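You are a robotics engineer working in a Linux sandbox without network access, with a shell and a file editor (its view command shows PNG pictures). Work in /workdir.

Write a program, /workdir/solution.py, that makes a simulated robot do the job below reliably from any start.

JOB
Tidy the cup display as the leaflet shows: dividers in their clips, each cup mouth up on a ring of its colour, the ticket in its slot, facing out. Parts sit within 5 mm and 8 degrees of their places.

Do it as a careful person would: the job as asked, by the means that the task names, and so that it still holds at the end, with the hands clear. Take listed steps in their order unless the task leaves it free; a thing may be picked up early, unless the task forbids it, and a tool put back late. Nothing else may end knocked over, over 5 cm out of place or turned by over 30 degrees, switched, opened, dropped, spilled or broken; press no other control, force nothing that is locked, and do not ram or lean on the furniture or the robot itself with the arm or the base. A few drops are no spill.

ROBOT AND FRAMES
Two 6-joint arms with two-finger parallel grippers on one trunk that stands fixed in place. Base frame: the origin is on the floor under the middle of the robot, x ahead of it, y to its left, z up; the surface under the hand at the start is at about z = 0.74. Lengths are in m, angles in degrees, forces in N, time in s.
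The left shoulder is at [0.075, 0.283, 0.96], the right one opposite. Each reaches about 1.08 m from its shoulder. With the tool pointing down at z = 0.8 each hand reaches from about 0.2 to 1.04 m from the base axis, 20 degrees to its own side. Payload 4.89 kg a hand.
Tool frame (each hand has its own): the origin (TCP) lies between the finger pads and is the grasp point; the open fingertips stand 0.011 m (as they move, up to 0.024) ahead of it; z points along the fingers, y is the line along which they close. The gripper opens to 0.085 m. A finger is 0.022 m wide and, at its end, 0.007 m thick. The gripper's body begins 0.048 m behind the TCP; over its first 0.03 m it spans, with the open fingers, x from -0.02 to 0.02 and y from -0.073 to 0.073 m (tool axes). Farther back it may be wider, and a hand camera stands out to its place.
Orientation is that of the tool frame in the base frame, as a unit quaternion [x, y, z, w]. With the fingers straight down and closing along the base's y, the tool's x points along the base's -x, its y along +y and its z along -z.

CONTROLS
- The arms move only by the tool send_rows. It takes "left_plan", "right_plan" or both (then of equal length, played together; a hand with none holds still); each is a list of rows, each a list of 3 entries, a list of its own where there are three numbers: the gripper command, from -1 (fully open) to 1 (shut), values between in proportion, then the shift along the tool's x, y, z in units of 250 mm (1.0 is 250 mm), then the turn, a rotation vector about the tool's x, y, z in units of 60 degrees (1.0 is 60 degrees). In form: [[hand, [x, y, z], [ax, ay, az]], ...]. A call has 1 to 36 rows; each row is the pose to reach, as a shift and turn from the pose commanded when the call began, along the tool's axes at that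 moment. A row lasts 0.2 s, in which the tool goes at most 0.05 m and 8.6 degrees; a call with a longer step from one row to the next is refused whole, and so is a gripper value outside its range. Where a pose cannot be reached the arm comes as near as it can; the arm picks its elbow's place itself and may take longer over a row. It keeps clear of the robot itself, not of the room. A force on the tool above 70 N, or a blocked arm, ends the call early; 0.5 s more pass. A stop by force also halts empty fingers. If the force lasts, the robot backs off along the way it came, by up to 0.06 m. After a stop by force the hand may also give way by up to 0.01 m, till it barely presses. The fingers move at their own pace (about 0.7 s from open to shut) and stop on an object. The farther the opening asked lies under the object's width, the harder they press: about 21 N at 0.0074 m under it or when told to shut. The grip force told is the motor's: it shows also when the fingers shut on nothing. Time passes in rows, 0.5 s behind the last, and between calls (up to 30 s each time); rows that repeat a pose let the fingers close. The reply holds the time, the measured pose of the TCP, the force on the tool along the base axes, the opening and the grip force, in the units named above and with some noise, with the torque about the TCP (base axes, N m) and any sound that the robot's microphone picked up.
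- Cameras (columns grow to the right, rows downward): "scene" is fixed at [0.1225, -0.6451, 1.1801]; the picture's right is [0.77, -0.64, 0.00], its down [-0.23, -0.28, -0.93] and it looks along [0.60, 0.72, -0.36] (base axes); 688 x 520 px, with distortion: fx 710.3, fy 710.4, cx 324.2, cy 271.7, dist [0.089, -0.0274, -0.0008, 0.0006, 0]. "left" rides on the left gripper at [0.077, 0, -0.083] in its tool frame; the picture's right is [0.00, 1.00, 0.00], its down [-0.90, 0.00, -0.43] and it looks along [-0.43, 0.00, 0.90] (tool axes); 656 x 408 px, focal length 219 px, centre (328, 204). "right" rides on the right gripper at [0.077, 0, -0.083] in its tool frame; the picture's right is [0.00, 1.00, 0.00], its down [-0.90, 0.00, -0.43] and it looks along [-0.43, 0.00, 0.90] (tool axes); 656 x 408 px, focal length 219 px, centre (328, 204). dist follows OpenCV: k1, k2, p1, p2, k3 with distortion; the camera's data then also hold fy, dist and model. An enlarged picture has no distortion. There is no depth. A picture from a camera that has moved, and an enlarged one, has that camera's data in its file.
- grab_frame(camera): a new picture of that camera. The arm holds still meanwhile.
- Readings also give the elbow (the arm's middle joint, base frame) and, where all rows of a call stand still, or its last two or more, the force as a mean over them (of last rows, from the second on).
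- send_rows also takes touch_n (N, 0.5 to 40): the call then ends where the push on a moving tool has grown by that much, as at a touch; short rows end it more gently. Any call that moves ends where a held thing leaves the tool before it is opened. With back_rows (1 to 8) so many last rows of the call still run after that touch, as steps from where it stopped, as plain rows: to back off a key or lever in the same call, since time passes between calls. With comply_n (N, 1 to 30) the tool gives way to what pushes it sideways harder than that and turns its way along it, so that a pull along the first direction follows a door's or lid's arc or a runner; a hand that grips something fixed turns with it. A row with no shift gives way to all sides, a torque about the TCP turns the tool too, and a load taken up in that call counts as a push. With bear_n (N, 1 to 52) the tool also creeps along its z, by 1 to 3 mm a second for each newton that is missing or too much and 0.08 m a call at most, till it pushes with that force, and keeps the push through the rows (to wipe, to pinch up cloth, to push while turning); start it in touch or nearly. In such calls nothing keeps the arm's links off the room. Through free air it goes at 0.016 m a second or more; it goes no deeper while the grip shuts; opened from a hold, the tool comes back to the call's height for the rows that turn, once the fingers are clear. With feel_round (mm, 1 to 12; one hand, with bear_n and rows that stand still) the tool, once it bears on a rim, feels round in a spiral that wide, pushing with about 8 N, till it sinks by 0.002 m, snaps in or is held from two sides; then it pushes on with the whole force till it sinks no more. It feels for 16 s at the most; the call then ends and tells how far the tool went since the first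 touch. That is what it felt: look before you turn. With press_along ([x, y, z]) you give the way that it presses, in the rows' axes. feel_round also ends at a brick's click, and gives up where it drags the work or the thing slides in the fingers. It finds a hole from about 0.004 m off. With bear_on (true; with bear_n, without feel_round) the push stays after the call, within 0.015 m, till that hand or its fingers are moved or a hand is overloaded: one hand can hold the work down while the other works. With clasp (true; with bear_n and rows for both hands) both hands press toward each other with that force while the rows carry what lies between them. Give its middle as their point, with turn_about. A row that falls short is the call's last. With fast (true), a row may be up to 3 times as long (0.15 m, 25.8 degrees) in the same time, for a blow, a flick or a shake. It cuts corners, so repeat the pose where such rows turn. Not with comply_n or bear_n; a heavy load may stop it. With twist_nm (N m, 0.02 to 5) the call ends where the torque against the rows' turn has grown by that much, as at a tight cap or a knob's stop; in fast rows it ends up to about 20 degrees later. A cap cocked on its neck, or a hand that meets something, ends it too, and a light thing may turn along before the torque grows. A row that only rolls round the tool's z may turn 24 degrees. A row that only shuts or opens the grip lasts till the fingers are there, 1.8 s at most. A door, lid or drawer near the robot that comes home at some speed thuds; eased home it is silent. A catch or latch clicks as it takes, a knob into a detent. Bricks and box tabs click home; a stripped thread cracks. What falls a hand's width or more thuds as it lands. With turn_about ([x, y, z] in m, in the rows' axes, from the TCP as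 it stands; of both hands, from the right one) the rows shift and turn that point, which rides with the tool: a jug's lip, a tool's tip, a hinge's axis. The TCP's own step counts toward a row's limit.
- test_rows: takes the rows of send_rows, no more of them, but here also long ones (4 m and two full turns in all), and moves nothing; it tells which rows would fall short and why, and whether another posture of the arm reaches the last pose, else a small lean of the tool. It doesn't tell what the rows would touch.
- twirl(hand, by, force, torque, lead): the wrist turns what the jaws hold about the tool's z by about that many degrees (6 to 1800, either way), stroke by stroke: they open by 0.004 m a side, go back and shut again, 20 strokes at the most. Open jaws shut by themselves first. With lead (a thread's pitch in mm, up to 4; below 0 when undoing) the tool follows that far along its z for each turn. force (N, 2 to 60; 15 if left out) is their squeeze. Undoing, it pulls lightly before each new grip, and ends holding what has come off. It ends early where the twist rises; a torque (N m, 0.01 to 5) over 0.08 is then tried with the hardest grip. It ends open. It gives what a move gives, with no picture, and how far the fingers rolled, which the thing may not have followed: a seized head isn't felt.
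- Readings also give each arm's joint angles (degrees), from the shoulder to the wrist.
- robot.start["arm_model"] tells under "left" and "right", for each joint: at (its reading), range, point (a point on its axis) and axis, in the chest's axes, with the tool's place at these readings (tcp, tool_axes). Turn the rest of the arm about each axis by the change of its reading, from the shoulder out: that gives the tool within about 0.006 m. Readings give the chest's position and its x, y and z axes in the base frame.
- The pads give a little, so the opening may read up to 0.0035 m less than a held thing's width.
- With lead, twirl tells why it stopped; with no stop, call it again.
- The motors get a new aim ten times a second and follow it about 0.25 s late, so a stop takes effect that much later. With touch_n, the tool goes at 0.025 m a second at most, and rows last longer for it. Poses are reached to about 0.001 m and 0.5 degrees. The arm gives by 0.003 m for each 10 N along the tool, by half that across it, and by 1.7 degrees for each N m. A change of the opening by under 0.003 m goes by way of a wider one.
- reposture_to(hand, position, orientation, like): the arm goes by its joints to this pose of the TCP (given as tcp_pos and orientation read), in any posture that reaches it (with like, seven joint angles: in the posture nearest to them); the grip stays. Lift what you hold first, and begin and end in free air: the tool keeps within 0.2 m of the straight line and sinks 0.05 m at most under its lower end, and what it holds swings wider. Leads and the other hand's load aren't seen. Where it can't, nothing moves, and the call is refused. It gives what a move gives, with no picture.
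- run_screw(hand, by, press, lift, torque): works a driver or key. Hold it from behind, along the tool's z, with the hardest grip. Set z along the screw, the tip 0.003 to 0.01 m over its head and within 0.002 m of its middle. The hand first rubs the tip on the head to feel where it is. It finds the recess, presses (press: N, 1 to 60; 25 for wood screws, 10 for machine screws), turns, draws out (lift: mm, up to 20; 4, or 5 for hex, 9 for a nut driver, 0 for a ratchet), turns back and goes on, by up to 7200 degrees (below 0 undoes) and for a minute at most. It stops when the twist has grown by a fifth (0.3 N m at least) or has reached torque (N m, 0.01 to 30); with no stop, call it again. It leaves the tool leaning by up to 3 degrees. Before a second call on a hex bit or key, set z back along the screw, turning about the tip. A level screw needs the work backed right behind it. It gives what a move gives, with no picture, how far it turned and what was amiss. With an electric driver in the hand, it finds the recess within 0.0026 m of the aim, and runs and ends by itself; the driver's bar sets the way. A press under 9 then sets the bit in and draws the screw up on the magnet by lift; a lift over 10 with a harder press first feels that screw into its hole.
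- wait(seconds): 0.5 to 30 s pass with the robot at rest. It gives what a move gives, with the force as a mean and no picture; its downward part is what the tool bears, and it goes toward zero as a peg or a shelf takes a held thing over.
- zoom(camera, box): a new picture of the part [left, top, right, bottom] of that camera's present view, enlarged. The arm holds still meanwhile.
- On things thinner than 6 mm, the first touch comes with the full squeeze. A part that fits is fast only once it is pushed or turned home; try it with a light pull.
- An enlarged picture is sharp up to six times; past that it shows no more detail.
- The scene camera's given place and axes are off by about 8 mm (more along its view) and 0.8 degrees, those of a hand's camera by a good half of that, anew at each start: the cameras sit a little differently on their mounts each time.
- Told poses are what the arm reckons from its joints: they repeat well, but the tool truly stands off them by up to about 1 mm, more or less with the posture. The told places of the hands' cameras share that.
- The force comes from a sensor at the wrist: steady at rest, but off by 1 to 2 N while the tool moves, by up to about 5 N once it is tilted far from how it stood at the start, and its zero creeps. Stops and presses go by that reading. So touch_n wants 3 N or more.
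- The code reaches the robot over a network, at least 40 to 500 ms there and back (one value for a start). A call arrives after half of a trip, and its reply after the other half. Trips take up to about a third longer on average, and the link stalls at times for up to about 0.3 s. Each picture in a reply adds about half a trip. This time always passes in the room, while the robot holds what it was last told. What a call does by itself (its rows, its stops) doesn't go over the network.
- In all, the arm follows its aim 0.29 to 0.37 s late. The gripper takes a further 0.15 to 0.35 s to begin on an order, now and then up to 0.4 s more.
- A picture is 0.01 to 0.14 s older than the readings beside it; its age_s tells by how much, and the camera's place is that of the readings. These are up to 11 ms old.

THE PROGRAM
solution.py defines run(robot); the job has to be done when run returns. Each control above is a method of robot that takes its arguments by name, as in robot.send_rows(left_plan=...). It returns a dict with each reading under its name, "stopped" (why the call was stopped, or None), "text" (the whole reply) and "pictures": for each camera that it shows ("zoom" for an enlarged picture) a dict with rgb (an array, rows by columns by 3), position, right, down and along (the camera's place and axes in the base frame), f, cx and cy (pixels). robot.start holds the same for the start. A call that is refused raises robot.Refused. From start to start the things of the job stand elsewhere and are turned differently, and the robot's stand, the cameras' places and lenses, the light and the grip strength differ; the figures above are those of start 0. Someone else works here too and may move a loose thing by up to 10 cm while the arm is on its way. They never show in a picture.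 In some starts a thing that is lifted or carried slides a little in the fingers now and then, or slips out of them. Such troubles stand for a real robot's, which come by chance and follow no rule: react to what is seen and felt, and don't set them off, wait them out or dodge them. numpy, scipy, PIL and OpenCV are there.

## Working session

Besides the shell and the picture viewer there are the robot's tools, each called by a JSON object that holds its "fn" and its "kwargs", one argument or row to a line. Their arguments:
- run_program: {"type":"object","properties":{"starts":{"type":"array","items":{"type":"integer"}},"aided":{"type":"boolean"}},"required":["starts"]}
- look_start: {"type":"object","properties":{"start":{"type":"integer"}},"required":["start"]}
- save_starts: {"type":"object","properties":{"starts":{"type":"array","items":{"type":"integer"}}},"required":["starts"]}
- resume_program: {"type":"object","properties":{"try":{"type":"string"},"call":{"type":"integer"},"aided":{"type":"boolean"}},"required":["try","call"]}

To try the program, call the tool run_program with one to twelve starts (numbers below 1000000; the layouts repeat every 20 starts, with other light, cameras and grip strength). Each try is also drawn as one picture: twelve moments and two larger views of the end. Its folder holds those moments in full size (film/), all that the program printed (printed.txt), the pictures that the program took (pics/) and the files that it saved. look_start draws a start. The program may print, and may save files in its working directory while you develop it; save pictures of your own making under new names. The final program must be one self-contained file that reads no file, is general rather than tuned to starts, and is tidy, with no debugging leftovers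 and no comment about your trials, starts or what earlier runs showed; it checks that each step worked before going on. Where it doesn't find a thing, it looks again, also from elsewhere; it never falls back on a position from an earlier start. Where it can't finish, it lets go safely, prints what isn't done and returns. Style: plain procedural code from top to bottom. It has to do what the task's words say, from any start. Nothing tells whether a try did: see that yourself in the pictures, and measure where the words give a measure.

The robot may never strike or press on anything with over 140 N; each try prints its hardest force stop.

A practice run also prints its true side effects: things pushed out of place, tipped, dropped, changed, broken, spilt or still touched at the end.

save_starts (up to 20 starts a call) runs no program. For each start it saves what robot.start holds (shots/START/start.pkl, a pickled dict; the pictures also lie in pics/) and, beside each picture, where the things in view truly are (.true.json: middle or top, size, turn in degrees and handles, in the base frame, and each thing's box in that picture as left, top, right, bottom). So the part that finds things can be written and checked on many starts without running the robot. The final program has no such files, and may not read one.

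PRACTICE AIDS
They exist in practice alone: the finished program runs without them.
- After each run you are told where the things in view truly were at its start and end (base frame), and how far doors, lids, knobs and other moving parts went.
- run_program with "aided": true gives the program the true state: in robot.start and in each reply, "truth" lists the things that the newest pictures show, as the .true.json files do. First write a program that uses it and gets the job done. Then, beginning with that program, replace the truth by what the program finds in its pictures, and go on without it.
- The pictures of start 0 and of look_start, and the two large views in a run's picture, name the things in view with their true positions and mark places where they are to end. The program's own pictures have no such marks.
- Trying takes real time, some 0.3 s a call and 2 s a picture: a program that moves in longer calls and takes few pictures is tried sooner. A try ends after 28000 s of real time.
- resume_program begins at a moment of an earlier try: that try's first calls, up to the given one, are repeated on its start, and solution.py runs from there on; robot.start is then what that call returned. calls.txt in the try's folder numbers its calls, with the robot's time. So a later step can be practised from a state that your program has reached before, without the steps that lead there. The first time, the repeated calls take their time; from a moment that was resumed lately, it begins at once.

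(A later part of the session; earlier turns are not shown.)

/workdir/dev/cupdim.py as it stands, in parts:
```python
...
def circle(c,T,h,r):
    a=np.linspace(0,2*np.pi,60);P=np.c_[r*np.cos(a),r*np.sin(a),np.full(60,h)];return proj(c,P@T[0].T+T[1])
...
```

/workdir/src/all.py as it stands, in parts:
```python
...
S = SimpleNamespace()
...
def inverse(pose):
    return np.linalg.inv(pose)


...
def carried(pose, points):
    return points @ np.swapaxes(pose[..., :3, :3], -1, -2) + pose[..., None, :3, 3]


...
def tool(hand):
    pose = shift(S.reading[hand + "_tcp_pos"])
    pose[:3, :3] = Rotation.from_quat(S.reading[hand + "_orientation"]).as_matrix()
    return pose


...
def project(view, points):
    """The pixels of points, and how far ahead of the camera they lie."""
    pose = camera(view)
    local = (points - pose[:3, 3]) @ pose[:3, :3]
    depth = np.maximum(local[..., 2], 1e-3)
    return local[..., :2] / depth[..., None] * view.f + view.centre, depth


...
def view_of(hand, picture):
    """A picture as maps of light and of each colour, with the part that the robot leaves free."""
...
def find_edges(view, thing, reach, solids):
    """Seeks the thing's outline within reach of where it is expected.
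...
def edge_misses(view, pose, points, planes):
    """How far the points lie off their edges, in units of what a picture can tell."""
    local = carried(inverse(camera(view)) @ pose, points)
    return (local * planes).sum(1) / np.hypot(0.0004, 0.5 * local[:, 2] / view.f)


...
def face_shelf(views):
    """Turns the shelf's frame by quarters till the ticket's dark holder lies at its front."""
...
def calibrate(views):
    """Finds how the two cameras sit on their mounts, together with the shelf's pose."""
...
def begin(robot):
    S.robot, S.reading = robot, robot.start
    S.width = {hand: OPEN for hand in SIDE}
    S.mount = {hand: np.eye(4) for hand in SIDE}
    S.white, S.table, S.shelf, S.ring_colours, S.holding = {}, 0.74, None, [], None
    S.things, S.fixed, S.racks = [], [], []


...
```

```bash
cd /workdir; ls runs/010_start0; cut -c1-230 runs/010_start0/notes.txt | head -150
```

```text
calls.txt
film
film.png
log.pkl
notes.txt
pics
printed.txt
solution.py
[c0 v1 t0]       fit shelf seen 0.99/432 moved [1.  0.1 0. ] 0.9
[c0 v1 t0]       fit shelf seen 1.00/432 moved [-0.   0.8  0. ] 0.8
[c42 v21 t96] calib 0.16606408482226842 [0.6872 0.0224 0.7523] -2.1233999627346543
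[c42 v21 t96] STOCK True 12 [('divider', [0.665, -0.295, 0.791], 1), ('divider', [0.665, -0.25, 0.791], 0), ('ticket', [0.644, -0.341, 0.768], 0), ('green cup', [0.492, -0.097, 0.765], 83), ('green cup', [0.742, 0.385, 0.765], 83)
[c42 v21 t96] == TAKE divider right lean 0 final 1 goal [0.691 0.133 0.797] tilt 0 score -0.3 at [ 665.  -250.   791.2] tilt 0.1 | err [-0.   0.   0.2] true tilt 0 yaw 0.0
[c44 v22 t118]       fit divider seen 1.00/56 moved [-0. -0.  0.] 0.1
[c48 v22 t126]    gripped 0.0029 16.2
[c49 v23 t126]       fit divider seen 0.93/15 moved [0. 0. 0.] 0.0
[c49 v23 t126]    held 0.0029 16.2 at [ 664.9 -250.   811.2] tilt 0.2 | err [-0.1 -0.   0.2] true tilt 0 yaw 0.0
[c52 v24 t132]       fit divider seen 0.94/17 moved [0. 0. 0.] 0.0
[c52 v24 t132]    held 0.0029 15.8 at [689.  133.  861.4] tilt 0.3 | err [-1.   0.   0.4] true tilt 0 yaw -2.0
[c55 v26 t138]       fit divider seen 0.98/83 moved [ 0.4 -0.5  0.3] 0.6
[c55 v26 t138]    held 0.0029 15.9 at [689.5 132.6 861.5] tilt 0.6 | err [-0.5 -0.4  0.5] true tilt 0 yaw -2.0
[c55 v26 t138]       fit shelf seen 1.00/526 moved [-0.3  0.   0. ] 0.0
[c58 v28 t140]       fit divider seen 0.99/112 moved [-0.4 -0.1 -0.1] 0.2
[c58 v28 t140]    held 0.0029 15.6 at [692.3 132.4 843.7] tilt 0.2 | err [ 0.3 -0.6  0.7] true tilt 1 yaw -2.0
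[c58 v28 t140]       fit shelf seen 1.00/524 moved [0.1 0.  0. ] 0.0
[c61 v29 t146]    insert 0 0.0 left -0.0003 [-1.  -0.5  6.7]
[c61 v29 t146]    letgo 0.0029 16.1 [-0.9 -0.7  5.8] [-0.3 -0.8 -0.3]
[c65 v31 t151]       fit divider seen 0.84/167 moved [-0.2 -2.5 -0.5] 0.9
[c65 v31 t151]    done at [690.7 129.5 796.6] tilt 0.9 | err [-0.3 -2.5 -0.4] true tilt 2 yaw -2.0 [-0.4 -3.4 -0.8]
[c65 v31 t151] == TAKE divider right lean 0 final 1 goal [ 0.683 -0.088  0.797] tilt 0 score -0.2 at [ 665.1 -295.4  791. ] tilt 0.6 | err [ 0.1 -0.4  0. ] true tilt 0 yaw 0.0
[c68 v32 t162]       fit divider seen 1.00/44 moved [-0.  -0.2  0. ] 0.2
[c72 v32 t170]    gripped 0.0029 16.2
[c73 v33 t170]       fit divider seen 0.93/14 moved [0. 0. 0.] 0.0
[c73 v33 t170]    held 0.0029 16.2 at [ 665.3 -295.7  811.1] tilt 0.7 | err [ 0.3 -0.7  0.1] true tilt 0 yaw 0.0
[c76 v34 t174]       fit divider seen 0.93/14 moved [0. 0. 0.] 0.0
[c76 v34 t174]    held 0.0029 15.8 at [683.  -88.5 859.2] tilt 0.2 | err [-0.  -0.5  0.2] true tilt 0 yaw -2.0
[c79 v36 t181]       fit divider seen 0.99/84 moved [-0.6 -0.2 -0. ] 0.2
[c79 v36 t181]    held 0.0029 16.0 at [683.1 -88.3 859.1] tilt 0.3 | err [ 0.1 -0.3  0.1] true tilt 0 yaw -2.0
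[c79 v36 t181]       fit shelf seen 1.00/723 moved [-0.  -0.2  0. ] 0.0
[c82 v38 t184]       fit divider seen 0.99/88 moved [ 0.2 -0.  -0.4] 0.1
[c82 v38 t184]    held 0.0029 16.2 at [683.3 -88.1 843.7] tilt 0.4 | err [-0.7 -0.1 -0.3] true tilt 0 yaw -2.0
[c82 v38 t184]       fit shelf seen 1.00/722 moved [-0.   0.1  0. ] 0.0
[c85 v39 t190]    insert 0 0.0 left -0.0008 [-0.7 -0.6  4.3]
[c85 v39 t190]    letgo 0.0029 16.0 [-0.5 -0.1  4.3] [-0.4  0.4 -0.8]
[c89 v41 t194]       fit divider seen 0.94/119 moved [ 0.2 -1.2  0.4] 0.5
[c89 v41 t194]    done at [682.9 -88.8 797. ] tilt 0.7 | err [-0.1 -0.8 -0. ] true tilt 2 yaw -2.0 [-0.2 -0.8 -0.4]
[c89 v41 t194] == TAKE green cup left lean 0 final True goal [0.757 0.087 0.784] tilt 0 score -1.4 at [888.9 310.1 771.8] tilt 0.0 | err [-0.1  0.1  0.8] true tilt 0 yaw 8.0
[c92 v42 t204]       fit cup seen 0.82/66 moved [ 0.1 -0.3  0. ] 0.0
[c96 v42 t213]    gripped 0.0496 3.4
[c97 v43 t213]       fit cup seen 0.60/55 moved [ 0.3 -3.6 -3.6] 1.9
[c97 v43 t213]    held 0.0496 3.4 at [889.9 307.1 787.6] tilt 1.9 | err [ 0.9 -2.9 -3.4] true tilt 0 yaw 8.0
[c100 v44 t220]       fit cup seen 0.52/54 moved [0.  0.8 0.7] 0.5
[c100 v44 t220]    held 0.0496 2.6 at [756.3  87.2 892.9] tilt 0.5 | err [ 0.3 -2.8 -3.1] true tilt 2 yaw -8.0
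[c100 v44 t220]       fit shelf seen 1.00/177 moved [ 0.3 -0.1  0. ] 0.0
[c103 v45 t224]       fit cup seen 0.35/52 moved [-2.1 -8.4 -5.7] 7.9
[c103 v45 t224]    held 0.0496 3.1 at [754.4  78.  783.4] tilt 8.2 | err [ -2.6 -11.   -8.6] true tilt 1 yaw -8.0
[c103 v45 t224]       fit shelf seen 0.99/147 moved [-0.1 -0.1  0. ] 0.1
[c106 v45 t228]    letgo 0.0496 2.8 [-0.1  0.   0.6] [ 0.2  0.4 -0.7]
[c109 v46 t232]       fit cup seen 1.00/25 moved [ 2.7 11.   0. ] 0.0
[c109 v46 t232]    done at [759.3  97.9 783.8] tilt 0.0 | err [ 0.3 -1.1  0.8] true tilt 0 yaw -7.0 [ 2.7 11.   0. ]
[c109 v46 t232] == TAKE green cup right lean 0 final True goal [0.757 0.087 0.784] tilt 0 score -1.9 at [759.3  97.9 783.8] tilt 0.0 | err [ 0.3 -1.1  0.8] true tilt 0 yaw -7.0
[c112 v47 t246]       fit cup seen 0.71/66 moved [0.  0.9 0. ] 0.0
[c116 v47 t254]    gripped 0.0496 3.5
[c117 v48 t254]       fit cup seen 0.78/36 moved [ 1.7  1.2 -0.6] 1.3
[c117 v48 t254]    held 0.0496 3.5 at [760.7  99.7 802.3] tilt 1.3 | err [ 1.7  0.7 -0.7] true tilt 0 yaw -6.0
[c120 v49 t258]       fit cup seen 0.58/48 moved [-0.3  0.2  0.2] 0.6
[c120 v49 t258]    held 0.0496 3.1 at [756.2  87.4 891.8] tilt 0.7 | err [ 1.2  1.4 -0.2] true tilt 2 yaw -6.0
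[c120 v49 t258]       fit shelf seen 1.00/404 moved [0.4 0.1 0. ] 0.0
[c123 v50 t262]       fit cup seen 0.60/47 moved [-0.3 -0.4 -0.1] 0.8
[c123 v50 t262]    held 0.0496 2.7 at [756.   86.5 789.7] tilt 0.8 | err [ 1.   0.5 -0.3] true tilt 1 yaw -6.0
[c123 v50 t262]       fit shelf seen 1.00/291 moved [0.3 0.3 0. ] 0.0
[c126 v50 t267]    letgo 0.0496 2.9 [-0.1  0.4 -0.1] [ 0.6 -0.7 -0. ]
[c129 v51 t270]       fit cup seen 0.56/66 moved [-0.1 -1.7  0. ] 0.0
[c129 v51 t270]    done at [756.5  85.2 783.8] tilt 0.0 | err [-0.5 -0.8  0.8] true tilt 0 yaw -5.0 [-0.1 -1.7  0. ]
[c129 v51 t270] == TAKE blue cup left lean 10 final True goal [ 0.752 -0.047  0.784] tilt 0 score -1.2 at [ 648.7 -159.7  771.8] tilt 0.0 | err [-0.3  0.3  0.8] true tilt 0 yaw -16.0
[c132 v52 t285]       fit cup seen 0.71/66 moved [-0.1 -0.2  0. ] 0.0
[c136 v52 t294]    gripped 0.0493 3.6
[c137 v53 t294]       fit cup seen 0.56/52 moved [ 1.9 -4.6 -3.9] 1.9
[c137 v53 t294]    held 0.0493 3.6 at [ 650.5 -164.3  786.4] tilt 1.9 | err [ 1.5 -4.3 -3.6] true tilt 0 yaw -16.0
[c140 v54 t299]       fit cup seen 0.56/50 moved [ 0.5 -0.4 -0.4] 0.4
[c140 v54 t299]    held 0.0493 3.3 at [751.9 -47.6 892. ] tilt 0.4 | err [ 1.9 -4.6 -4. ] true tilt 2 yaw -9.0
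[c140 v54 t299]       fit shelf seen 1.00/271 moved [ 0.  -0.3  0. ] 0.0
[c143 v55 t303]       fit cup seen 0.61/51 moved [-1.3  2.7  2.6] 1.5
[c143 v55 t303]    held 0.0493 3.5 at [750.5 -43.7 792.6] tilt 1.3 | err [ 0.5 -1.7 -1.4] true tilt 2 yaw -9.0
[c143 v55 t303]       fit shelf seen 1.00/214 moved [-0.1 -0.1  0. ] 0.0
[c146 v55 t308]    letgo 0.0493 3.2 [ 0.  -0.3 -0.2] [-0.2 -0.  -0.2]
[c149 v56 t311]       fit cup seen 0.65/66 moved [-1.3  2.4  0. ] 0.0
[c149 v56 t311]    done at [750.4 -44.6 783.8] tilt 0.0 | err [-0.6  0.4  0.8] true tilt 0 yaw -9.0 [-1.3  2.4  0. ]
[c149 v56 t311] == TAKE orange cup right lean 0 final True goal [0.754 0.02  0.784] tilt 0 score -1.1 at [518.5 329.7 771.8] tilt 0.0 | err [ 0.5 -0.3  0.8] true tilt 0 yaw 116.0
[c153 v57 t328]       fit cup seen 0.83/66 moved [-0.1 -0.2  0. ] 0.0
[c157 v57 t337]    gripped 0.0493 3.4
[c158 v58 t337]       fit cup seen 0.54/52 moved [ 0.8  2.2 -1.4] 1.3
[c158 v58 t337]    held 0.0493 3.4 at [519.5 331.7 789.2] tilt 1.3 | err [ 1.5  1.7 -0.8] true tilt 0 yaw 116.0
[c161 v59 t344]       fit cup seen 0.56/52 moved [ 0.2 -0.3 -0.2] 0.1
[c161 v59 t344]    held 0.0493 3.1 at [753.5  18.8 875.6] tilt 0.4 | err [ 1.5  0.8 -1.4] true tilt 1 yaw 97.0
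[c161 v59 t344]       fit shelf seen 1.00/311 moved [ 0.1 -0.   0. ] 0.0
[c164 v60 t348]       fit cup seen 0.65/48 moved [-3.7 -6.1  6.4] 5.4
[c164 v60 t348]    held 0.0493 2.9 at [749.5  14.4 795.8] tilt 5.5 | err [-1.5 -4.6  4.8] true tilt 2 yaw 97.0
[c164 v60 t348]       fit shelf seen 1.00/263 moved [0.2 0.4 0. ] 0.0
[c167 v60 t353]    letgo 0.0493 3.7 [-0.5  1.1  3.5] [ 0.2 -0.1  1.5]
[c170 v61 t357]       fit cup seen 0.77/66 moved [3.1 5.1 0. ] 0.0
[c170 v61 t357]    done at [757.2  25.1 783.8] tilt 0.0 | err [0.2 0.1 0.8] true tilt 0 yaw 93.0 [3.1 5.1 0. ]
[c170 v61 t357] == TAKE orange cup right lean 10 final True goal [0.754 0.02  0.784] tilt 0 score -1.5 at [757.2  25.1 783.8] tilt 0.0 | err [0.2 0.1 0.8] true tilt 0 yaw 93.0
[c172 v62 t360]       fit cup seen 0.83/66 moved [-0.1  0.1  0. ] 0.0
[c176 v62 t369]    gripped 0.0496 3.3
[c177 v63 t369]       fit cup seen 0.64/47 moved [ 1.4  4.4 -2.5] 1.8
[c177 v63 t369]    held 0.0496 3.3 at [758.1  29.2 800.1] tilt 1.8 | err [ 1.1  3.2 -1.9] true tilt 0 yaw 94.0
[c180 v64 t372]       fit cup seen 0.53/51 moved [ 0.7 -0.2 -0.3] 1.0
[c180 v64 t372]    held 0.0496 3.3 at [755.4  19.9 861.6] tilt 1.4 | err [ 2.4  3.9 -2.4] true tilt 2 yaw 94.0
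[c180 v64 t372]       fit shelf seen 1.00/283 moved [0.2 0.  0. ] 0.0
[c183 v65 t376]       fit cup seen 0.60/48 moved [ 0.9  3.2 -1.6] 2.6
[c183 v65 t376]    held 0.0496 2.8 at [754.3  23.3 788. ] tilt 2.6 | err [ 3.3  7.3 -4. ] true tilt 1 yaw 94.0
[c183 v65 t376]       fit shelf seen 1.00/254 moved [0.2 0.6 0. ] 0.0
[c186 v65 t380]    letgo 0.0496 3.0 [-0.4  0.5  0.4] [0.9 0.  0.3]
[c189 v66 t385]       fit cup seen 0.85/48 moved [-3.2 -7.5  0. ] 0.0
[c189 v66 t385]    done at [751.   12.4 783.8] tilt 0.0 | err [-0.   0.4  0.8] true tilt 0 yaw 94.0 [-3.2 -7.5  0. ]
[c189 v66 t385] == TAKE orange cup right lean 10 final True goal [0.754 0.02  0.784] tilt 0 score -1.2 at [751.   12.4 783.8] tilt 0.0 | err [-0.   0.4  0.8] true tilt 0 yaw 94.0
[c191 v67 t387]       fit cup seen 0.91/44 moved [-0.1  0.   0. ] 0.0
[c195 v67 t394]    !! stopped in row 2 (right hand): the held thing left the tool; the commanded pose is now the measured one ['stopped in row 2 (right hand): the held thing left the tool; the commanded pose is now the measured on
[c195 v67 t396] TROUBLE Traceback (most recent call last): |   File "solution.py", line 1160, in take |     move(hand, raised(tool(hand), 0.02), step=0.01) |     ~~~~^^^^^^^^^^^^^^^^^^^^^^^^^^^^^^^^^^^^^^^^^^^ |   File "solution.p
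[c196 v67 t396]    !! stopped in row 1 (right hand): the force on the tool changed by as much as was asked; the commanded pose now lies on the row's line, as far along as the tool got ["stopped in row 1 (right hand): the force on 
[c220 v77 t456] STOCK True 12 [('divider', [0.683, -0.088, 0.798], 2), ('divider', [0.691, 0.133, 0.798], 0), ('ticket', [0.645, -0.34, 0.766], 2), ('green cup', [0.492, -0.097, 0.765], 83), ('green cup', [0.742, 0.385, 0.765], 83
[c220 v77 t456] == TAKE orange cup left lean 10 final True goal [0.754 0.02  0.784] tilt 0 score -1.2 at [751.6  12.8 783.8] tilt 0.0 | err [ 0.6 -0.2  0.8] true tilt 0 yaw 90.0
[c223 v78 t471]       fit cup seen 0.85/61 moved [-0.4  0.1  0. ] 0.0
[c227 v78 t480]    gripped 0.0493 2.8
[c228 v79 t480]       fit cup seen 0.68/50 moved [ 3.3 -4.6 -3.8] 1.9
[c228 v79 t480]    held 0.0493 2.8 at [754.    8.6 798.8] tilt 1.9 | err [ 2.  -4.4 -3.2] true tilt 0 yaw 91.0
[c231 v80 t484]       fit cup seen 0.61/51 moved [ 0.2 -0.3 -0.4] 0.1
[c231 v80 t484]    held 0.0493 3.3 at [754.2  19.4 875.9] tilt 0.2 | err [ 2.2 -4.6 -4.1] true tilt 2 yaw 92.0
[c231 v80 t484]       fit shelf seen 1.00/294 moved [ 0.2 -0.   0. ] 0.0
[c234 v81 t488]       fit cup seen 0.57/49 moved [-0.2 -0.7 -0.1] 0.8
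[c234 v81 t488]    held 0.0493 3.4 at [753.5  18.8 789.7] tilt 0.7 | err [ 2.5 -5.2 -4.3] true tilt 2 yaw 92.0
[c234 v81 t488]       fit shelf seen 1.00/262 moved [-0.4 -0.4  0. ] 0.0
[c237 v81 t492]    letgo 0.0493 2.9 [ 0.3 -0.9 -0.1] [ 0.2  0.1 -0.2]
[c240 v82 t496]       fit cup seen 0.90/49 moved [-3.5  7.3  0. ] 0.0
[c240 v82 t496]    done at [750.6  27.3 783.8] tilt 0.0 | err [-0.4  0.3  0.8] true tilt 0 yaw 95.0 [-3.5  7.3  0. ]
[c240 v82 t496] == TAKE orange cup right lean 0 final True goal [0.754 0.02  0.784] tilt 0 score -1.1 at [750.6  27.3 783.8] tilt 0.0 | err [-0.4  0.3  0.8] true tilt 0 yaw 95.0
[c243 v83 t509]       fit cup seen 0.86/63 moved [ 0.4 -0.1  0. ] 0.0
[c247 v83 t519]    gripped 0.0493 3.1
[c248 v84 t519]       fit cup seen 0.46/56 moved [  2.1   1.4 -11.7] 2.2
[c248 v84 t519]    held 0.0493 3.1 at [752.8  28.6 791.4] tilt 2.2 | err [ 0.8  1.6 -0.6] true tilt 0 yaw 96.0
[c251 v85 t523]       fit cup seen 0.46/56 moved [ 0.3  0.8 -1.6] 0.8
[c251 v85 t523]    held 0.0493 3.1 at [754.4  20.3 876. ] tilt 0.8 | err [ 1.4  2.3 -3. ] true tilt 2 yaw 91.0
[c251 v85 t523]       fit shelf seen 1.00/305 moved [0.3 0.1 0. ] 0.0
[c254 v86 t527]       fit cup seen 0.61/51 moved [-4.6 -5.8  7.6] 5.7
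[c254 v86 t527]    held 0.0493 3.4 at [749.9  13.7 797.5] tilt 5.6 | err [-3.1 -3.3  4.5] true tilt 2 yaw 91.0
[c254 v86 t527]       fit shelf seen 1.00/266 moved [0.1 0.2 0. ] 0.0
[c257 v86 t531]    letgo 0.0493 3.7 [-0.8  0.2  2.9] [-0.5  0.4  0.9]
[c260 v87 t535]       fit cup seen 0.75/61 moved [2.2 3.2 0. ] 0.0
[c260 v87 t535]    done at [756.3  23.1 783.8] tilt 0.0 | err [0.3 0.1 0.8] true tilt 0 yaw 92.0 [2.2 3.2 0. ]
[c260 v87 t535] == TAKE orange cup right lean 10 final True goal [0.754 0.02  0.784] tilt 0 score -1.4 at [756.3  23.1 783.8] tilt 0.0 | err [0.3 0.1 0.8] true tilt 0 yaw 92.0
[c262 v88 t537]       fit cup seen 0.85/60 moved [0.1 0.1 0. ] 0.0
[c266 v88 t547]    gripped 0.0496 3.2
[c267 v89 t547]       fit cup seen 0.51/47 moved [ 1.2  2.6 -2.2] 0.6
[c267 v89 t547]    held 0.0496 3.2 at [758.   26.3 799.9] tilt 0.5 | err [ 1.   2.3 -2.1] true tilt 0 yaw 92.0
[c270 v90 t550]       fit cup seen 0.48/50 moved [ 1.1  1.  -1. ] 0.5
[c270 v90 t550]    held 0.0496 3.7 at [755.4  20.7 860.5] tilt 0.8 | err [ 2.4  3.7 -3.5] true tilt 1 yaw 92.0
[c270 v90 t550]       fit shelf seen 1.00/281 moved [ 0.2 -0.1  0. ] 0.0
```

```bash
cd /workdir/dev; cat > off.py <<'EOF'
import sys,pickle,json,time,glob
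sys.path.insert(0,'/workdir/src')
import all as A
from all import *
np.set_printoptions(precision=3,suppress=True,linewidth=190)
_L={}
def log(run):
    if run not in _L:_L[run]=pickle.load(open(f'/workdir/runs/{run}/log.pkl','rb'))
    return _L[run]
def at(run,i,state=True):
    """view i of a run, with the program's state as it was then"""
    L=log(run);e=L[i]
    if not hasattr(S,'robot'):begin(SimpleNamespace(start=L[0]['reading']))
    if state:vars(S).update(pickle.loads(e['state']))
    S.reading=e['reading']
    v=view_of(e['hand'],dict(e['pic'],rgb=cv2.imdecode(e['png'],1)));v.e=e;v.stage=e['stage'];v.index=i
    return v
def load(run,upto=None,mounts=False):
    L=log(run)[:upto]
    begin(SimpleNamespace(start=L[0]['reading']));V=[]
    for e in L:
        S.reading=e['reading'];v=view_of(e['hand'],dict(e['pic'],rgb=cv2.imdecode(e['png'],1)));v.e=e;v.stage=e['stage'];V.append(v)
    if mounts:S.mount=L[-1]['mount']
    return V
def truths(V):
    return list({(t['name'],tuple(t['centre'])):t for v in V for t in v.e['truth'] or []}.values())
def calibrated(run):
    V=load(run);near=[v for v in V if v.stage=='shelf']
    S.shelf=next(s for s in map(search_shelf,near) if s);calibrate(near);face_shelf(near)
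    return [v for v in V if v.stage]
def image(v):return cv2.imdecode(v.e['png'],1)[:,:,::-1].copy()
def draw(v,things,solids=(),scale=1):
    im=cv2.resize(image(v),None,fx=scale,fy=scale,interpolation=cv2.INTER_CUBIC)
    for t in things:
        pts,pl,there=find_edges(v,t,0.0025,solids);ok=there&(abs(edge_misses(v,t.pose,pts,pl))<2)
        for uv,o in zip(project(v,carried(t.pose,pts))[0],ok):cv2.circle(im,tuple(((uv+.5)*scale).astype(int).tolist()),2,(0,255,255) if o else (255,0,255),-1)
    return im
def sheet(ims,cols,name):
    ims=list(ims)
    while len(ims)%cols:ims.append(np.zeros_like(ims[0]))
    cv2.imwrite(f'/workdir/view/{name}.png',np.vstack([np.hstack(ims[i:i+cols]) for i in range(0,len(ims),cols)]))
def label(im,text):
    im=im.copy();cv2.putText(im,str(text),(4,18),0,0.6,(0,0,255),2);return im
EOF
cat > t_held.py <<'EOF'
from off import *
run=sys.argv[1];ims=[]
for i in map(int,sys.argv[2:]):
    v=at(run,i);p=S.holding
    t=SimpleNamespace(**vars(p.thing));t.pose=v.tool@inverse(p.hold)
    ims.append(label(draw(v,[t],scale=2)[250:816,330:980],i))
sheet(ims,3,'held')
EOF
python3 t_held.py 010_start0 43 45 48 53 58 63; cut -c1-200 ../runs/010_start0/notes.txt | grep -v "fit shelf" | sed -n '150,290p'
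```

```text
[c306 v99 t612]       fit cup seen 0.94/17 moved [  6.3  -2.8 -10. ] 11.4
[c306 v99 t612]    held 0.0464 3.1 at [ 497.3 -100.   774.1] tilt 71.6 | err [ 5.3 -2.  -9.9] true tilt 83 yaw -118.0
[c309 v100 t617]       fit cup seen 0.95/21 moved [-1.6  2.7 -1.6] 6.3
[c309 v100 t617]    held 0.0464 3.6 at [456.  -57.3 803.4] tilt 6.1 | err [ -5.    8.7 -10.6] true tilt 12 yaw -150.0
[c312 v101 t620]       fit cup seen 1.00/20 moved [-0.6  1.  -0.6] 2.5
[c312 v101 t620]    held 0.0464 3.0 at [457.  -59.7 777.2] tilt 2.3 | err [ -5.    8.3 -11.8] true tilt 18 yaw -150.0
[c315 v101 t624]    letgo 0.0464 3.0 [-0.1  0.2  2.6] [-0.  -0.  -0.7]
[c318 v102 t629]       fit cup seen 0.13/30 moved [ 1.1 -4.6  0. ] 0.0
[c318 v102 t629] TROUBLE Traceback (most recent call last): |   File "solution.py", line 1446, in g |     r = f(*a, **k) |   File "solution.py", line 1250, in move_cup |     raise Trouble(f"the {name_
[c341 v112 t678] STOCK True 12 [('divider', [0.683, -0.088, 0.797], 2), ('divider', [0.691, 0.133, 0.797], 0), ('ticket', [0.645, -0.34, 0.766], 2), ('green cup', [0.469, -0.081, 0.772], 0), ('green c
[c341 v112 t678] == TAKE green cup left lean 30 final True goal [0.69  0.089 0.784] tilt 0 score -2.9 at [469.4 -80.6 771.8] tilt 0.0 | err [ 0.4 -0.6  0.8] true tilt 0 yaw -150.0
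[c344 v113 t694]       fit cup seen 1.00/30 moved [-0.3 -0.1  0. ] 0.0
[c348 v113 t703]    gripped 0.0496 3.6
[c349 v114 t703]       fit cup seen 0.38/21 moved [-0.4 -4.9 -7.1] 9.0
[c349 v114 t703]    held 0.0496 3.6 at [468.5 -85.5 784.8] tilt 9.0 | err [-0.5 -5.5 -6.2] true tilt 0 yaw -149.0
[c352 v115 t708]       fit cup seen 0.64/22 moved [ 0.3 -0.5  0.3] 3.3
[c352 v115 t708]    held 0.0496 3.3 at [689.6  88.4 832.2] tilt 3.1 | err [ 1.6 -5.6 -7.8] true tilt 9 yaw -133.0
[c355 v116 t712]       fit cup seen 0.29/21 moved [ 2.7 -4.  -0.6] 9.3
[c355 v116 t712]    held 0.0496 3.1 at [691.7  85.1 789.4] tilt 9.3 | err [ 3.7 -8.9 -8.6] true tilt 12 yaw -128.0
[c358 v117 t718]       fit cup seen 0.48/21 moved [4.9 5.  1.5] 16.2
[c358 v117 t718]    held 0.0496 3.2 at [694.2  95.1 833.6] tilt 16.5 | err [-1.8  0.1 -8.4] true tilt 21 yaw 151.0
[c361 v118 t722]       fit cup seen 0.62/21 moved [1.2 0.8 4.3] 4.0
[c361 v118 t722]    held 0.0496 3.0 at [691.   89.9 852.1] tilt 3.9 | err [-2.  -0.1 -2.9] true tilt 5 yaw 147.0
[c364 v118 t732]    letgo 0.0496 3.1 [-0.2 -0.3  2.5] [ 0.1  0.2 -0.4]
[c367 v119 t735]       fit cup seen 1.00/30 moved [0.6 2.1 0. ] 0.0
[c367 v119 t735]    done at [690.2  91.5 783.8] tilt 0.0 | err [ 0.2 -0.5  0.8] true tilt 0 yaw -132.0 [0.6 2.1 0. ]
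[c367 v119 t735] == TAKE blue cup right lean 60 final False goal [0.458 0.089 0.772] tilt 0 score -5.2 at [477.3  94.5 765.3] tilt 83.0 | err [-0.7  0.5  0.3] true tilt 83 yaw -40.0
[c370 v120 t748]       fit cup seen 0.77/66 moved [-0.  -0.2  0. ] 0.2
[c374 v120 t757]    gripped 0.0461 3.8
[c375 v121 t757]       fit cup seen 0.77/22 moved [ 2.   2.4 -5.5] 12.0
[c375 v121 t757]    held 0.0461 3.8 at [479.5  96.9 778.8] tilt 71.0 | err [ 0.5  0.9 -5.2] true tilt 83 yaw -40.0
[c378 v122 t763]       fit cup seen 1.00/20 moved [ 0.2 -5.2 -6. ] 6.0
[c378 v122 t763]    held 0.0461 3.6 at [457.5  84.5 800. ] tilt 6.0 | err [ 0.5 -9.5 -9. ] true tilt 12 yaw 1.0
[c381 v123 t766]       fit cup seen 0.80/20 moved [ 0.   1.7 -1.1] 3.7
[c381 v123 t766]    held 0.0461 4.0 at [457.1  91.4 776.5] tilt 3.9 | err [  0.1  -6.6 -10.5] true tilt 19 yaw 1.0
[c384 v123 t770]    letgo 0.0461 3.4 [ 0.4  1.7 -0.1] [ 0.2 -0.5 -0.2]
[c387 v124 t774]       fit cup seen 0.17/30 moved [-2.3  4.9  0. ] 0.0
[c387 v124 t774] TROUBLE Traceback (most recent call last): |   File "solution.py", line 1446, in g |     r = f(*a, **k) |   File "solution.py", line 1250, in move_cup |     raise Trouble(f"the {name_
[c411 v134 t832] STOCK True 12 [('divider', [0.683, -0.089, 0.797], 2), ('divider', [0.691, 0.133, 0.797], 0), ('ticket', [0.645, -0.34, 0.766], 1), ('green cup', [0.69, 0.092, 0.784], 0), ('green cup
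[c411 v134 t832] == TAKE blue cup right lean 10 final True goal [ 0.685 -0.045  0.784] tilt 0 score -2.7 at [457.5 106.5 771.8] tilt 0.0 | err [-0.5 -0.5  0.8] true tilt 0 yaw 0.0
[c413 v135 t842]       fit cup seen 1.00/30 moved [0.1 0.1 0. ] 0.0
[c417 v135 t850]    gripped 0.0493 3.1
[c418 v136 t850]       fit cup seen 0.95/20 moved [ 2.6 12.6 -7.4] 16.6
[c418 v136 t850]    held 0.0493 3.1 at [460.2 118.9 783.8] tilt 16.6 | err [ 3.2 11.9 -7.2] true tilt 0 yaw 1.0
[c421 v137 t855]       fit cup seen 1.00/17 moved [-1.7 -1.2 -0. ] 3.9
[c421 v137 t855]    held 0.0493 2.5 at [682.9 -46.5 831.2] tilt 3.8 | err [  4.9   7.5 -10.8] true tilt 17 yaw -21.0
[c424 v138 t859]       fit cup seen 0.95/20 moved [ 1.5  0.7 -1.6] 2.6
[c424 v138 t859]    held 0.0493 3.0 at [686.7 -43.5 788. ] tilt 3.0 | err [  6.7   8.5 -11. ] true tilt 13 yaw -21.0
[c427 v138 t863]    letgo 0.0493 3.5 [ 0.3  0.7 -0.8] [ 0.4 -0.3  0.1]
[c430 v139 t867]       fit cup seen 0.20/30 moved [-2.8 -0.9  0. ] 0.0
[c430 v139 t867] TROUBLE Traceback (most recent call last): |   File "solution.py", line 1446, in g |     r = f(*a, **k) |   File "solution.py", line 1250, in move_cup |     raise Trouble(f"the {name_
[c454 v149 t923] STOCK True 12 [('divider', [0.683, -0.088, 0.797], 2), ('divider', [0.691, 0.133, 0.797], 0), ('ticket', [0.645, -0.34, 0.766], 1), ('green cup', [0.69, 0.092, 0.784], 0), ('green cup
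[c454 v149 t923] == TAKE blue cup right lean 10 final True goal [ 0.685 -0.045  0.784] tilt 0 score -4.2 at [675.8 -57.8 783.8] tilt 0.0 | err [-0.2  0.2  0.8] true tilt 0 yaw -14.0
[c456 v150 t931]       fit cup seen 1.00/26 moved [0.1 0.3 0. ] 0.0
[c460 v150 t940]    gripped 0.0493 3.2
[c461 v151 t940]       fit cup seen 0.29/52 moved [-6.8 -4.5  8.2] 7.7
[c461 v151 t940]    held 0.0493 3.2 at [669.1 -62.1 810.5] tilt 7.7 | err [-6.9 -4.1  8.5] true tilt 0 yaw -14.0
[c464 v152 t944]       fit cup seen 0.78/18 moved [ 11.8   4.9 -10.9] 10.8
[c464 v152 t944]    held 0.0493 2.9 at [697.  -39.3 846.2] tilt 11.0 | err [ 3.   5.7 -3.8] true tilt 8 yaw -47.0
[c467 v153 t948]       fit cup seen 1.00/19 moved [ 5.5  3.6 -5.4] 8.8
[c467 v153 t948]    held 0.0493 3.2 at [690.2 -41.1 841.5] tilt 8.8 | err [ 7.2  8.9 -9.5] true tilt 7 yaw -38.0
[c470 v154 t952]       fit cup seen 0.94/18 moved [ 1.6  1.1 -1.6] 3.4
[c470 v154 t952]    held 0.0493 3.9 at [686.6 -43.1 788.3] tilt 3.6 | err [  6.6   9.9 -12.7] true tilt 15 yaw -33.0
[c473 v154 t956]    letgo 0.0493 2.8 [ 0.5 -0.2 -0.5] [ 0.4  0.4 -0.3]
[c476 v155 t960]       fit cup seen 0.20/30 moved [-3.4 -4.1  0. ] 0.0
[c476 v155 t960] TROUBLE Traceback (most recent call last): |   File "solution.py", line 1446, in g |     r = f(*a, **k) |   File "solution.py", line 1250, in move_cup |     raise Trouble(f"the {name_
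[c500 v165 t1016] STOCK True 12 [('divider', [0.683, -0.088, 0.797], 2), ('divider', [0.691, 0.133, 0.797], 0), ('ticket', [0.645, -0.34, 0.766], 2), ('green cup', [0.69, 0.092, 0.784], 0), ('green cu
[c500 v165 t1016] == TAKE blue cup right lean 10 final True goal [ 0.685 -0.045  0.784] tilt 0 score -4.6 at [675.6 -57.8 783.8] tilt 0.0 | err [-0.4  0.2  0.8] true tilt 0 yaw -35.0
[c502 v166 t1024]       fit cup seen 1.00/26 moved [0.1 0.3 0. ] 0.0
[c506 v166 t1033]    gripped 0.0496 2.6
[c507 v167 t1033]       fit cup seen 0.28/53 moved [-2.9 -5.2  5.1] 5.6
[c507 v167 t1033]    held 0.0496 2.6 at [672.8 -62.6 808.6] tilt 5.6 | err [-3.2 -4.6  5.6] true tilt 0 yaw -34.0
[c510 v168 t1038]       fit cup seen 1.00/19 moved [10.   6.1 -8.2] 11.6
[c510 v168 t1038]    held 0.0493 2.8 at [694.7 -38.2 848.7] tilt 11.3 | err [ 4.7  3.8 -3.3] true tilt 5 yaw -70.0
[c513 v169 t1042]       fit cup seen 1.00/18 moved [ 2.8  4.7 -4.9] 7.5
[c513 v169 t1042]    held 0.0493 2.9 at [687.7 -39.9 784.4] tilt 7.6 | err [ 6.7  8.1 -8.6] true tilt 6 yaw -66.0
[c516 v169 t1046]    letgo 0.0496 2.7 [ 0.3 -0.2 -0.7] [ 0.1  0.3 -0.5]
[c519 v170 t1050]       fit cup seen 0.20/30 moved [-1.9 -1.5  0. ] 0.0
[c519 v170 t1050] TROUBLE Traceback (most recent call last): |   File "solution.py", line 1446, in g |     r = f(*a, **k) |   File "solution.py", line 1250, in move_cup |     raise Trouble(f"the {name
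[c543 v180 t1106] STOCK True 12 [('divider', [0.683, -0.088, 0.797], 2), ('divider', [0.691, 0.133, 0.797], 0), ('ticket', [0.645, -0.34, 0.766], 1), ('green cup', [0.69, 0.092, 0.784], 0), ('green cu
[c543 v180 t1106] == TAKE blue cup right lean 10 final True goal [ 0.685 -0.045  0.784] tilt 0 score -3.6 at [671.9 -57.6 783.8] tilt 0.0 | err [-0.1  0.4  0.8] true tilt 0 yaw -66.0
[c545 v181 t1115]       fit cup seen 0.96/28 moved [0.2 0.6 0. ] 0.0
[c549 v181 t1124]    gripped 0.0493 3.5
[c550 v182 t1124]       fit cup seen 0.33/54 moved [-1.3 -4.6  3.8] 4.6
[c550 v182 t1124]    held 0.0493 3.5 at [670.9 -61.5 806.1] tilt 4.5 | err [-1.1 -3.5  4.1] true tilt 0 yaw -66.0
[c553 v183 t1128]       fit cup seen 0.79/19 moved [ 6.7  5.3 -5.8] 9.3
[c553 v183 t1128]    held 0.0493 3.4 at [691.5 -39.2 851.2] tilt 9.3 | err [ 3.5  2.8 -1.8] true tilt 5 yaw -98.0
[c556 v184 t1132]       fit cup seen 1.00/19 moved [ 4.4  7.1 -7.2] 10.8
[c556 v184 t1132]    held 0.0493 3.5 at [688.5 -37.6 782.2] tilt 10.7 | err [ 7.5  9.4 -9.8] true tilt 5 yaw -99.0
[c559 v184 t1137]    letgo 0.0493 3.5 [ 0.   0.  -0.7] [ 0.5 -1.1  0.3]
[c562 v185 t1141]       fit cup seen 0.20/30 moved [-2.  -2.9  0. ] 0.0
[c562 v185 t1141] TROUBLE Traceback (most recent call last): |   File "solution.py", line 1446, in g |     r = f(*a, **k) |   File "solution.py", line 1250, in move_cup |     raise Trouble(f"the {name
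[c586 v195 t1197] STOCK True 12 [('divider', [0.683, -0.088, 0.797], 2), ('divider', [0.691, 0.133, 0.798], 0), ('ticket', [0.645, -0.34, 0.766], 1), ('green cup', [0.69, 0.092, 0.784], 0), ('green cu
[c586 v195 t1197] == TAKE blue cup right lean 10 final True goal [ 0.685 -0.045  0.784] tilt 0 score -3.8 at [673.4 -57.8 783.8] tilt 0.0 | err [-0.6  0.2  0.8] true tilt 0 yaw -99.0
[c588 v196 t1206]       fit cup seen 0.96/26 moved [0.5 0.4 0. ] 0.0
[c592 v196 t1214]    gripped 0.0496 2.4
[c593 v197 t1214]       fit cup seen 0.27/52 moved [-2.8 -5.1  5.6] 4.9
[c593 v197 t1214]    held 0.0496 2.4 at [671.5 -62.  808.6] tilt 4.8 | err [-2.5 -4.   5.6] true tilt 0 yaw -99.0
[c596 v198 t1219]       fit cup seen 0.88/17 moved [ 8.4  7.3 -8.2] 10.9
[c596 v198 t1219]    held 0.0496 3.3 at [692.6 -37.2 847.9] tilt 10.7 | err [ 2.6  4.8 -3.1] true tilt 5 yaw -128.0
[c599 v199 t1223]       fit cup seen 1.00/18 moved [ 2.6  3.7 -4. ] 5.9
[c599 v199 t1223]    held 0.0496 2.9 at [687.6 -41.  786.3] tilt 5.8 | err [ 5.6  8.  -7.7] true tilt 6 yaw -129.0
[c602 v199 t1227]    letgo 0.0496 2.7 [ 0.1  0.3 -0.7] [-0.1 -0.4 -0.4]
[c605 v200 t1231]       fit cup seen 0.17/29 moved [-0.1 -0.   0. ] 0.0
[c605 v200 t1231] TROUBLE Traceback (most recent call last): |   File "solution.py", line 1446, in g |     r = f(*a, **k) |   File "solution.py", line 1250, in move_cup |     raise Trouble(f"the {name
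[c629 v210 t1287] STOCK True 12 [('divider', [0.683, -0.088, 0.797], 2), ('divider', [0.691, 0.133, 0.797], 0), ('ticket', [0.645, -0.34, 0.766], 2), ('green cup', [0.69, 0.092, 0.784], 0), ('green cu
[c629 v210 t1287] == TAKE blue cup right lean 10 final True goal [ 0.685 -0.045  0.784] tilt 0 score -4.5 at [674.9 -57.6 783.8] tilt 0.0 | err [-0.1  0.4  0.8] true tilt 0 yaw -131.0
[c631 v211 t1296]       fit cup seen 1.00/26 moved [0.  0.1 0. ] 0.0
[c635 v211 t1304]    gripped 0.0496 3.4
[c636 v212 t1304]       fit cup seen 0.34/53 moved [-2.  -4.   4.8] 5.0
[c636 v212 t1304]    held 0.0496 3.4 at [672.6 -61.8 807.2] tilt 5.0 | err [-2.4 -3.8  4.2] true tilt 0 yaw -131.0
[c639 v213 t1309]       fit cup seen 0.76/17 moved [ 6.5  5.1 -5.3] 8.3
[c639 v213 t1309]    held 0.0496 3.3 at [690.9 -39.1 851.8] tilt 8.3 | err [ 1.9  2.9 -1.2] true tilt 5 yaw -159.0
[c642 v214 t1313]       fit cup seen 1.00/17 moved [ 3.4  5.2 -5.9] 7.2
[c642 v214 t1313]    held 0.0496 3.0 at [688.1 -39.6 783.7] tilt 7.1 | err [ 5.1  7.4 -8.3] true tilt 4 yaw -160.0
[c645 v214 t1318]    letgo 0.0496 3.4 [ 0.6  0.3 -0.6] [-0.3 -0.1 -1. ]
[c648 v215 t1321]       fit cup seen 0.27/30 moved [-2.1 -1.6  0. ] 0.0
[c648 v215 t1321] TROUBLE Traceback (most recent call last): |   File "solution.py", line 1446, in g |     r = f(*a, **k) |   File "solution.py", line 1250, in move_cup |     raise Trouble(f"the {name
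[c672 v225 t1378] STOCK True 12 [('divider', [0.683, -0.088, 0.797], 2), ('divider', [0.691, 0.133, 0.797], 0), ('ticket', [0.645, -0.34, 0.766], 1), ('green cup', [0.69, 0.092, 0.784], 0), ('green cu
[c672 v225 t1378] == TAKE blue cup right lean 10 final True goal [ 0.685 -0.045  0.784] tilt 0 score -4.6 at [677.2 -56.9 783.8] tilt 0.0 | err [0.2 0.1 0.8] true tilt 0 yaw -153.0
[c674 v226 t1385]       fit cup seen 0.93/28 moved [0.3 0.4 0. ] 0.0
[c678 v226 t1394]    gripped 0.0493 3.3
[c679 v227 t1394]       fit cup seen 0.25/52 moved [-5.7 -7.3  8.8] 7.9
[c679 v227 t1394]    held 0.0493 3.3 at [671.6 -64.  811.6] tilt 7.9 | err [-5.4 -7.   8.6] true tilt 0 yaw -152.0
[c682 v228 t1399]       fit cup seen 0.85/20 moved [ 12.4   8.8 -11.2] 13.1
[c682 v228 t1399]    held 0.0493 3.3 at [697.7 -35.8 846.1] tilt 13.4 | err [ 3.7  5.2 -2.9] true tilt 8 yaw 177.0
[c685 v229 t1403]       fit cup seen 0.94/17 moved [ 5.5  4.2 -5.7] 9.7
[c685 v229 t1403]    held 0.0493 2.7 at [689.4 -40.6 841.6] tilt 9.4 | err [  7.4   9.4 -10.4] true tilt 7 yaw -179.0
[c688 v230 t1406]       fit cup seen 1.00/17 moved [-0.4  0.2  0.1] 0.7
[c688 v230 t1406]    held 0.0493 3.2 at [685.1 -44.4 789.7] tilt 0.5 | err [  5.1   8.6 -12.3] true tilt 16 yaw -175.0
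[c691 v230 t1411]    letgo 0.0493 3.4 [ 0.3  0.3 -0.6] [ 0.4 -0.5 -0.7]
[c694 v231 t1415]       fit cup seen 0.10/30 moved [-2.4 -2.6  0. ] 0.0
[c694 v231 t1415] TROUBLE Traceback (most recent call last): |   File "solution.py", line 1446, in g |     r = f(*a, **k) |   File "solution.py", line 1250, in move_cup |     raise Trouble(f"the {name
[c718 v241 t1471] STOCK True 12 [('divider', [0.683, -0.088, 0.797], 2), ('divider', [0.691, 0.133, 0.797], 0), ('ticket', [0.645, -0.34, 0.766], 1), ('green cup', [0.69, 0.092, 0.784], 0), ('green cu
[c718 v241 t1471] == TAKE blue cup right lean 10 final True goal [ 0.685 -0.045  0.784] tilt 0 score -4.3 at [675.  -57.9 783.8] tilt 0.0 | err [0.  0.1 0.8] true tilt 0 yaw -168.0
[c720 v242 t1480]       fit cup seen 0.96/26 moved [0.1 0.5 0. ] 0.0
[c724 v242 t1487]    !! stopped in row 3 (right hand): the held thing left the tool; the commanded pose is now the measured one ['stopped in row 3 (right hand): the held thing left the tool; the comma
[c724 v242 t1489] TROUBLE Traceback (most recent call last): |   File "solution.py", line 1160, in take |     move(hand, raised(tool(hand), 0.02), step=0.01) |     ~~~~^^^^^^^^^^^^^^^^^^^^^^^^^^^^^^^^
[c725 v242 t1489]    !! stopped in row 1 (right hand): the force on the tool changed by as much as was asked; the commanded pose now lies on the row's line, as far along as the tool got ["stopped in r
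[c749 v252 t1546] STOCK True 12 [('divider', [0.683, -0.088, 0.797], 2), ('divider', [0.691, 0.133, 0.797], 0), ('ticket', [0.645, -0.34, 0.766], 1), ('green cup', [0.69, 0.092, 0.784], 0), ('green cu
[c749 v252 t1546] == TAKE blue cup right lean 10 final True goal [ 0.685 -0.045  0.784] tilt 0 score -4.8 at [676.2 -57.9 783.8] tilt 0.0 | err [0.2 0.1 0.8] true tilt 0 yaw -169.0
```

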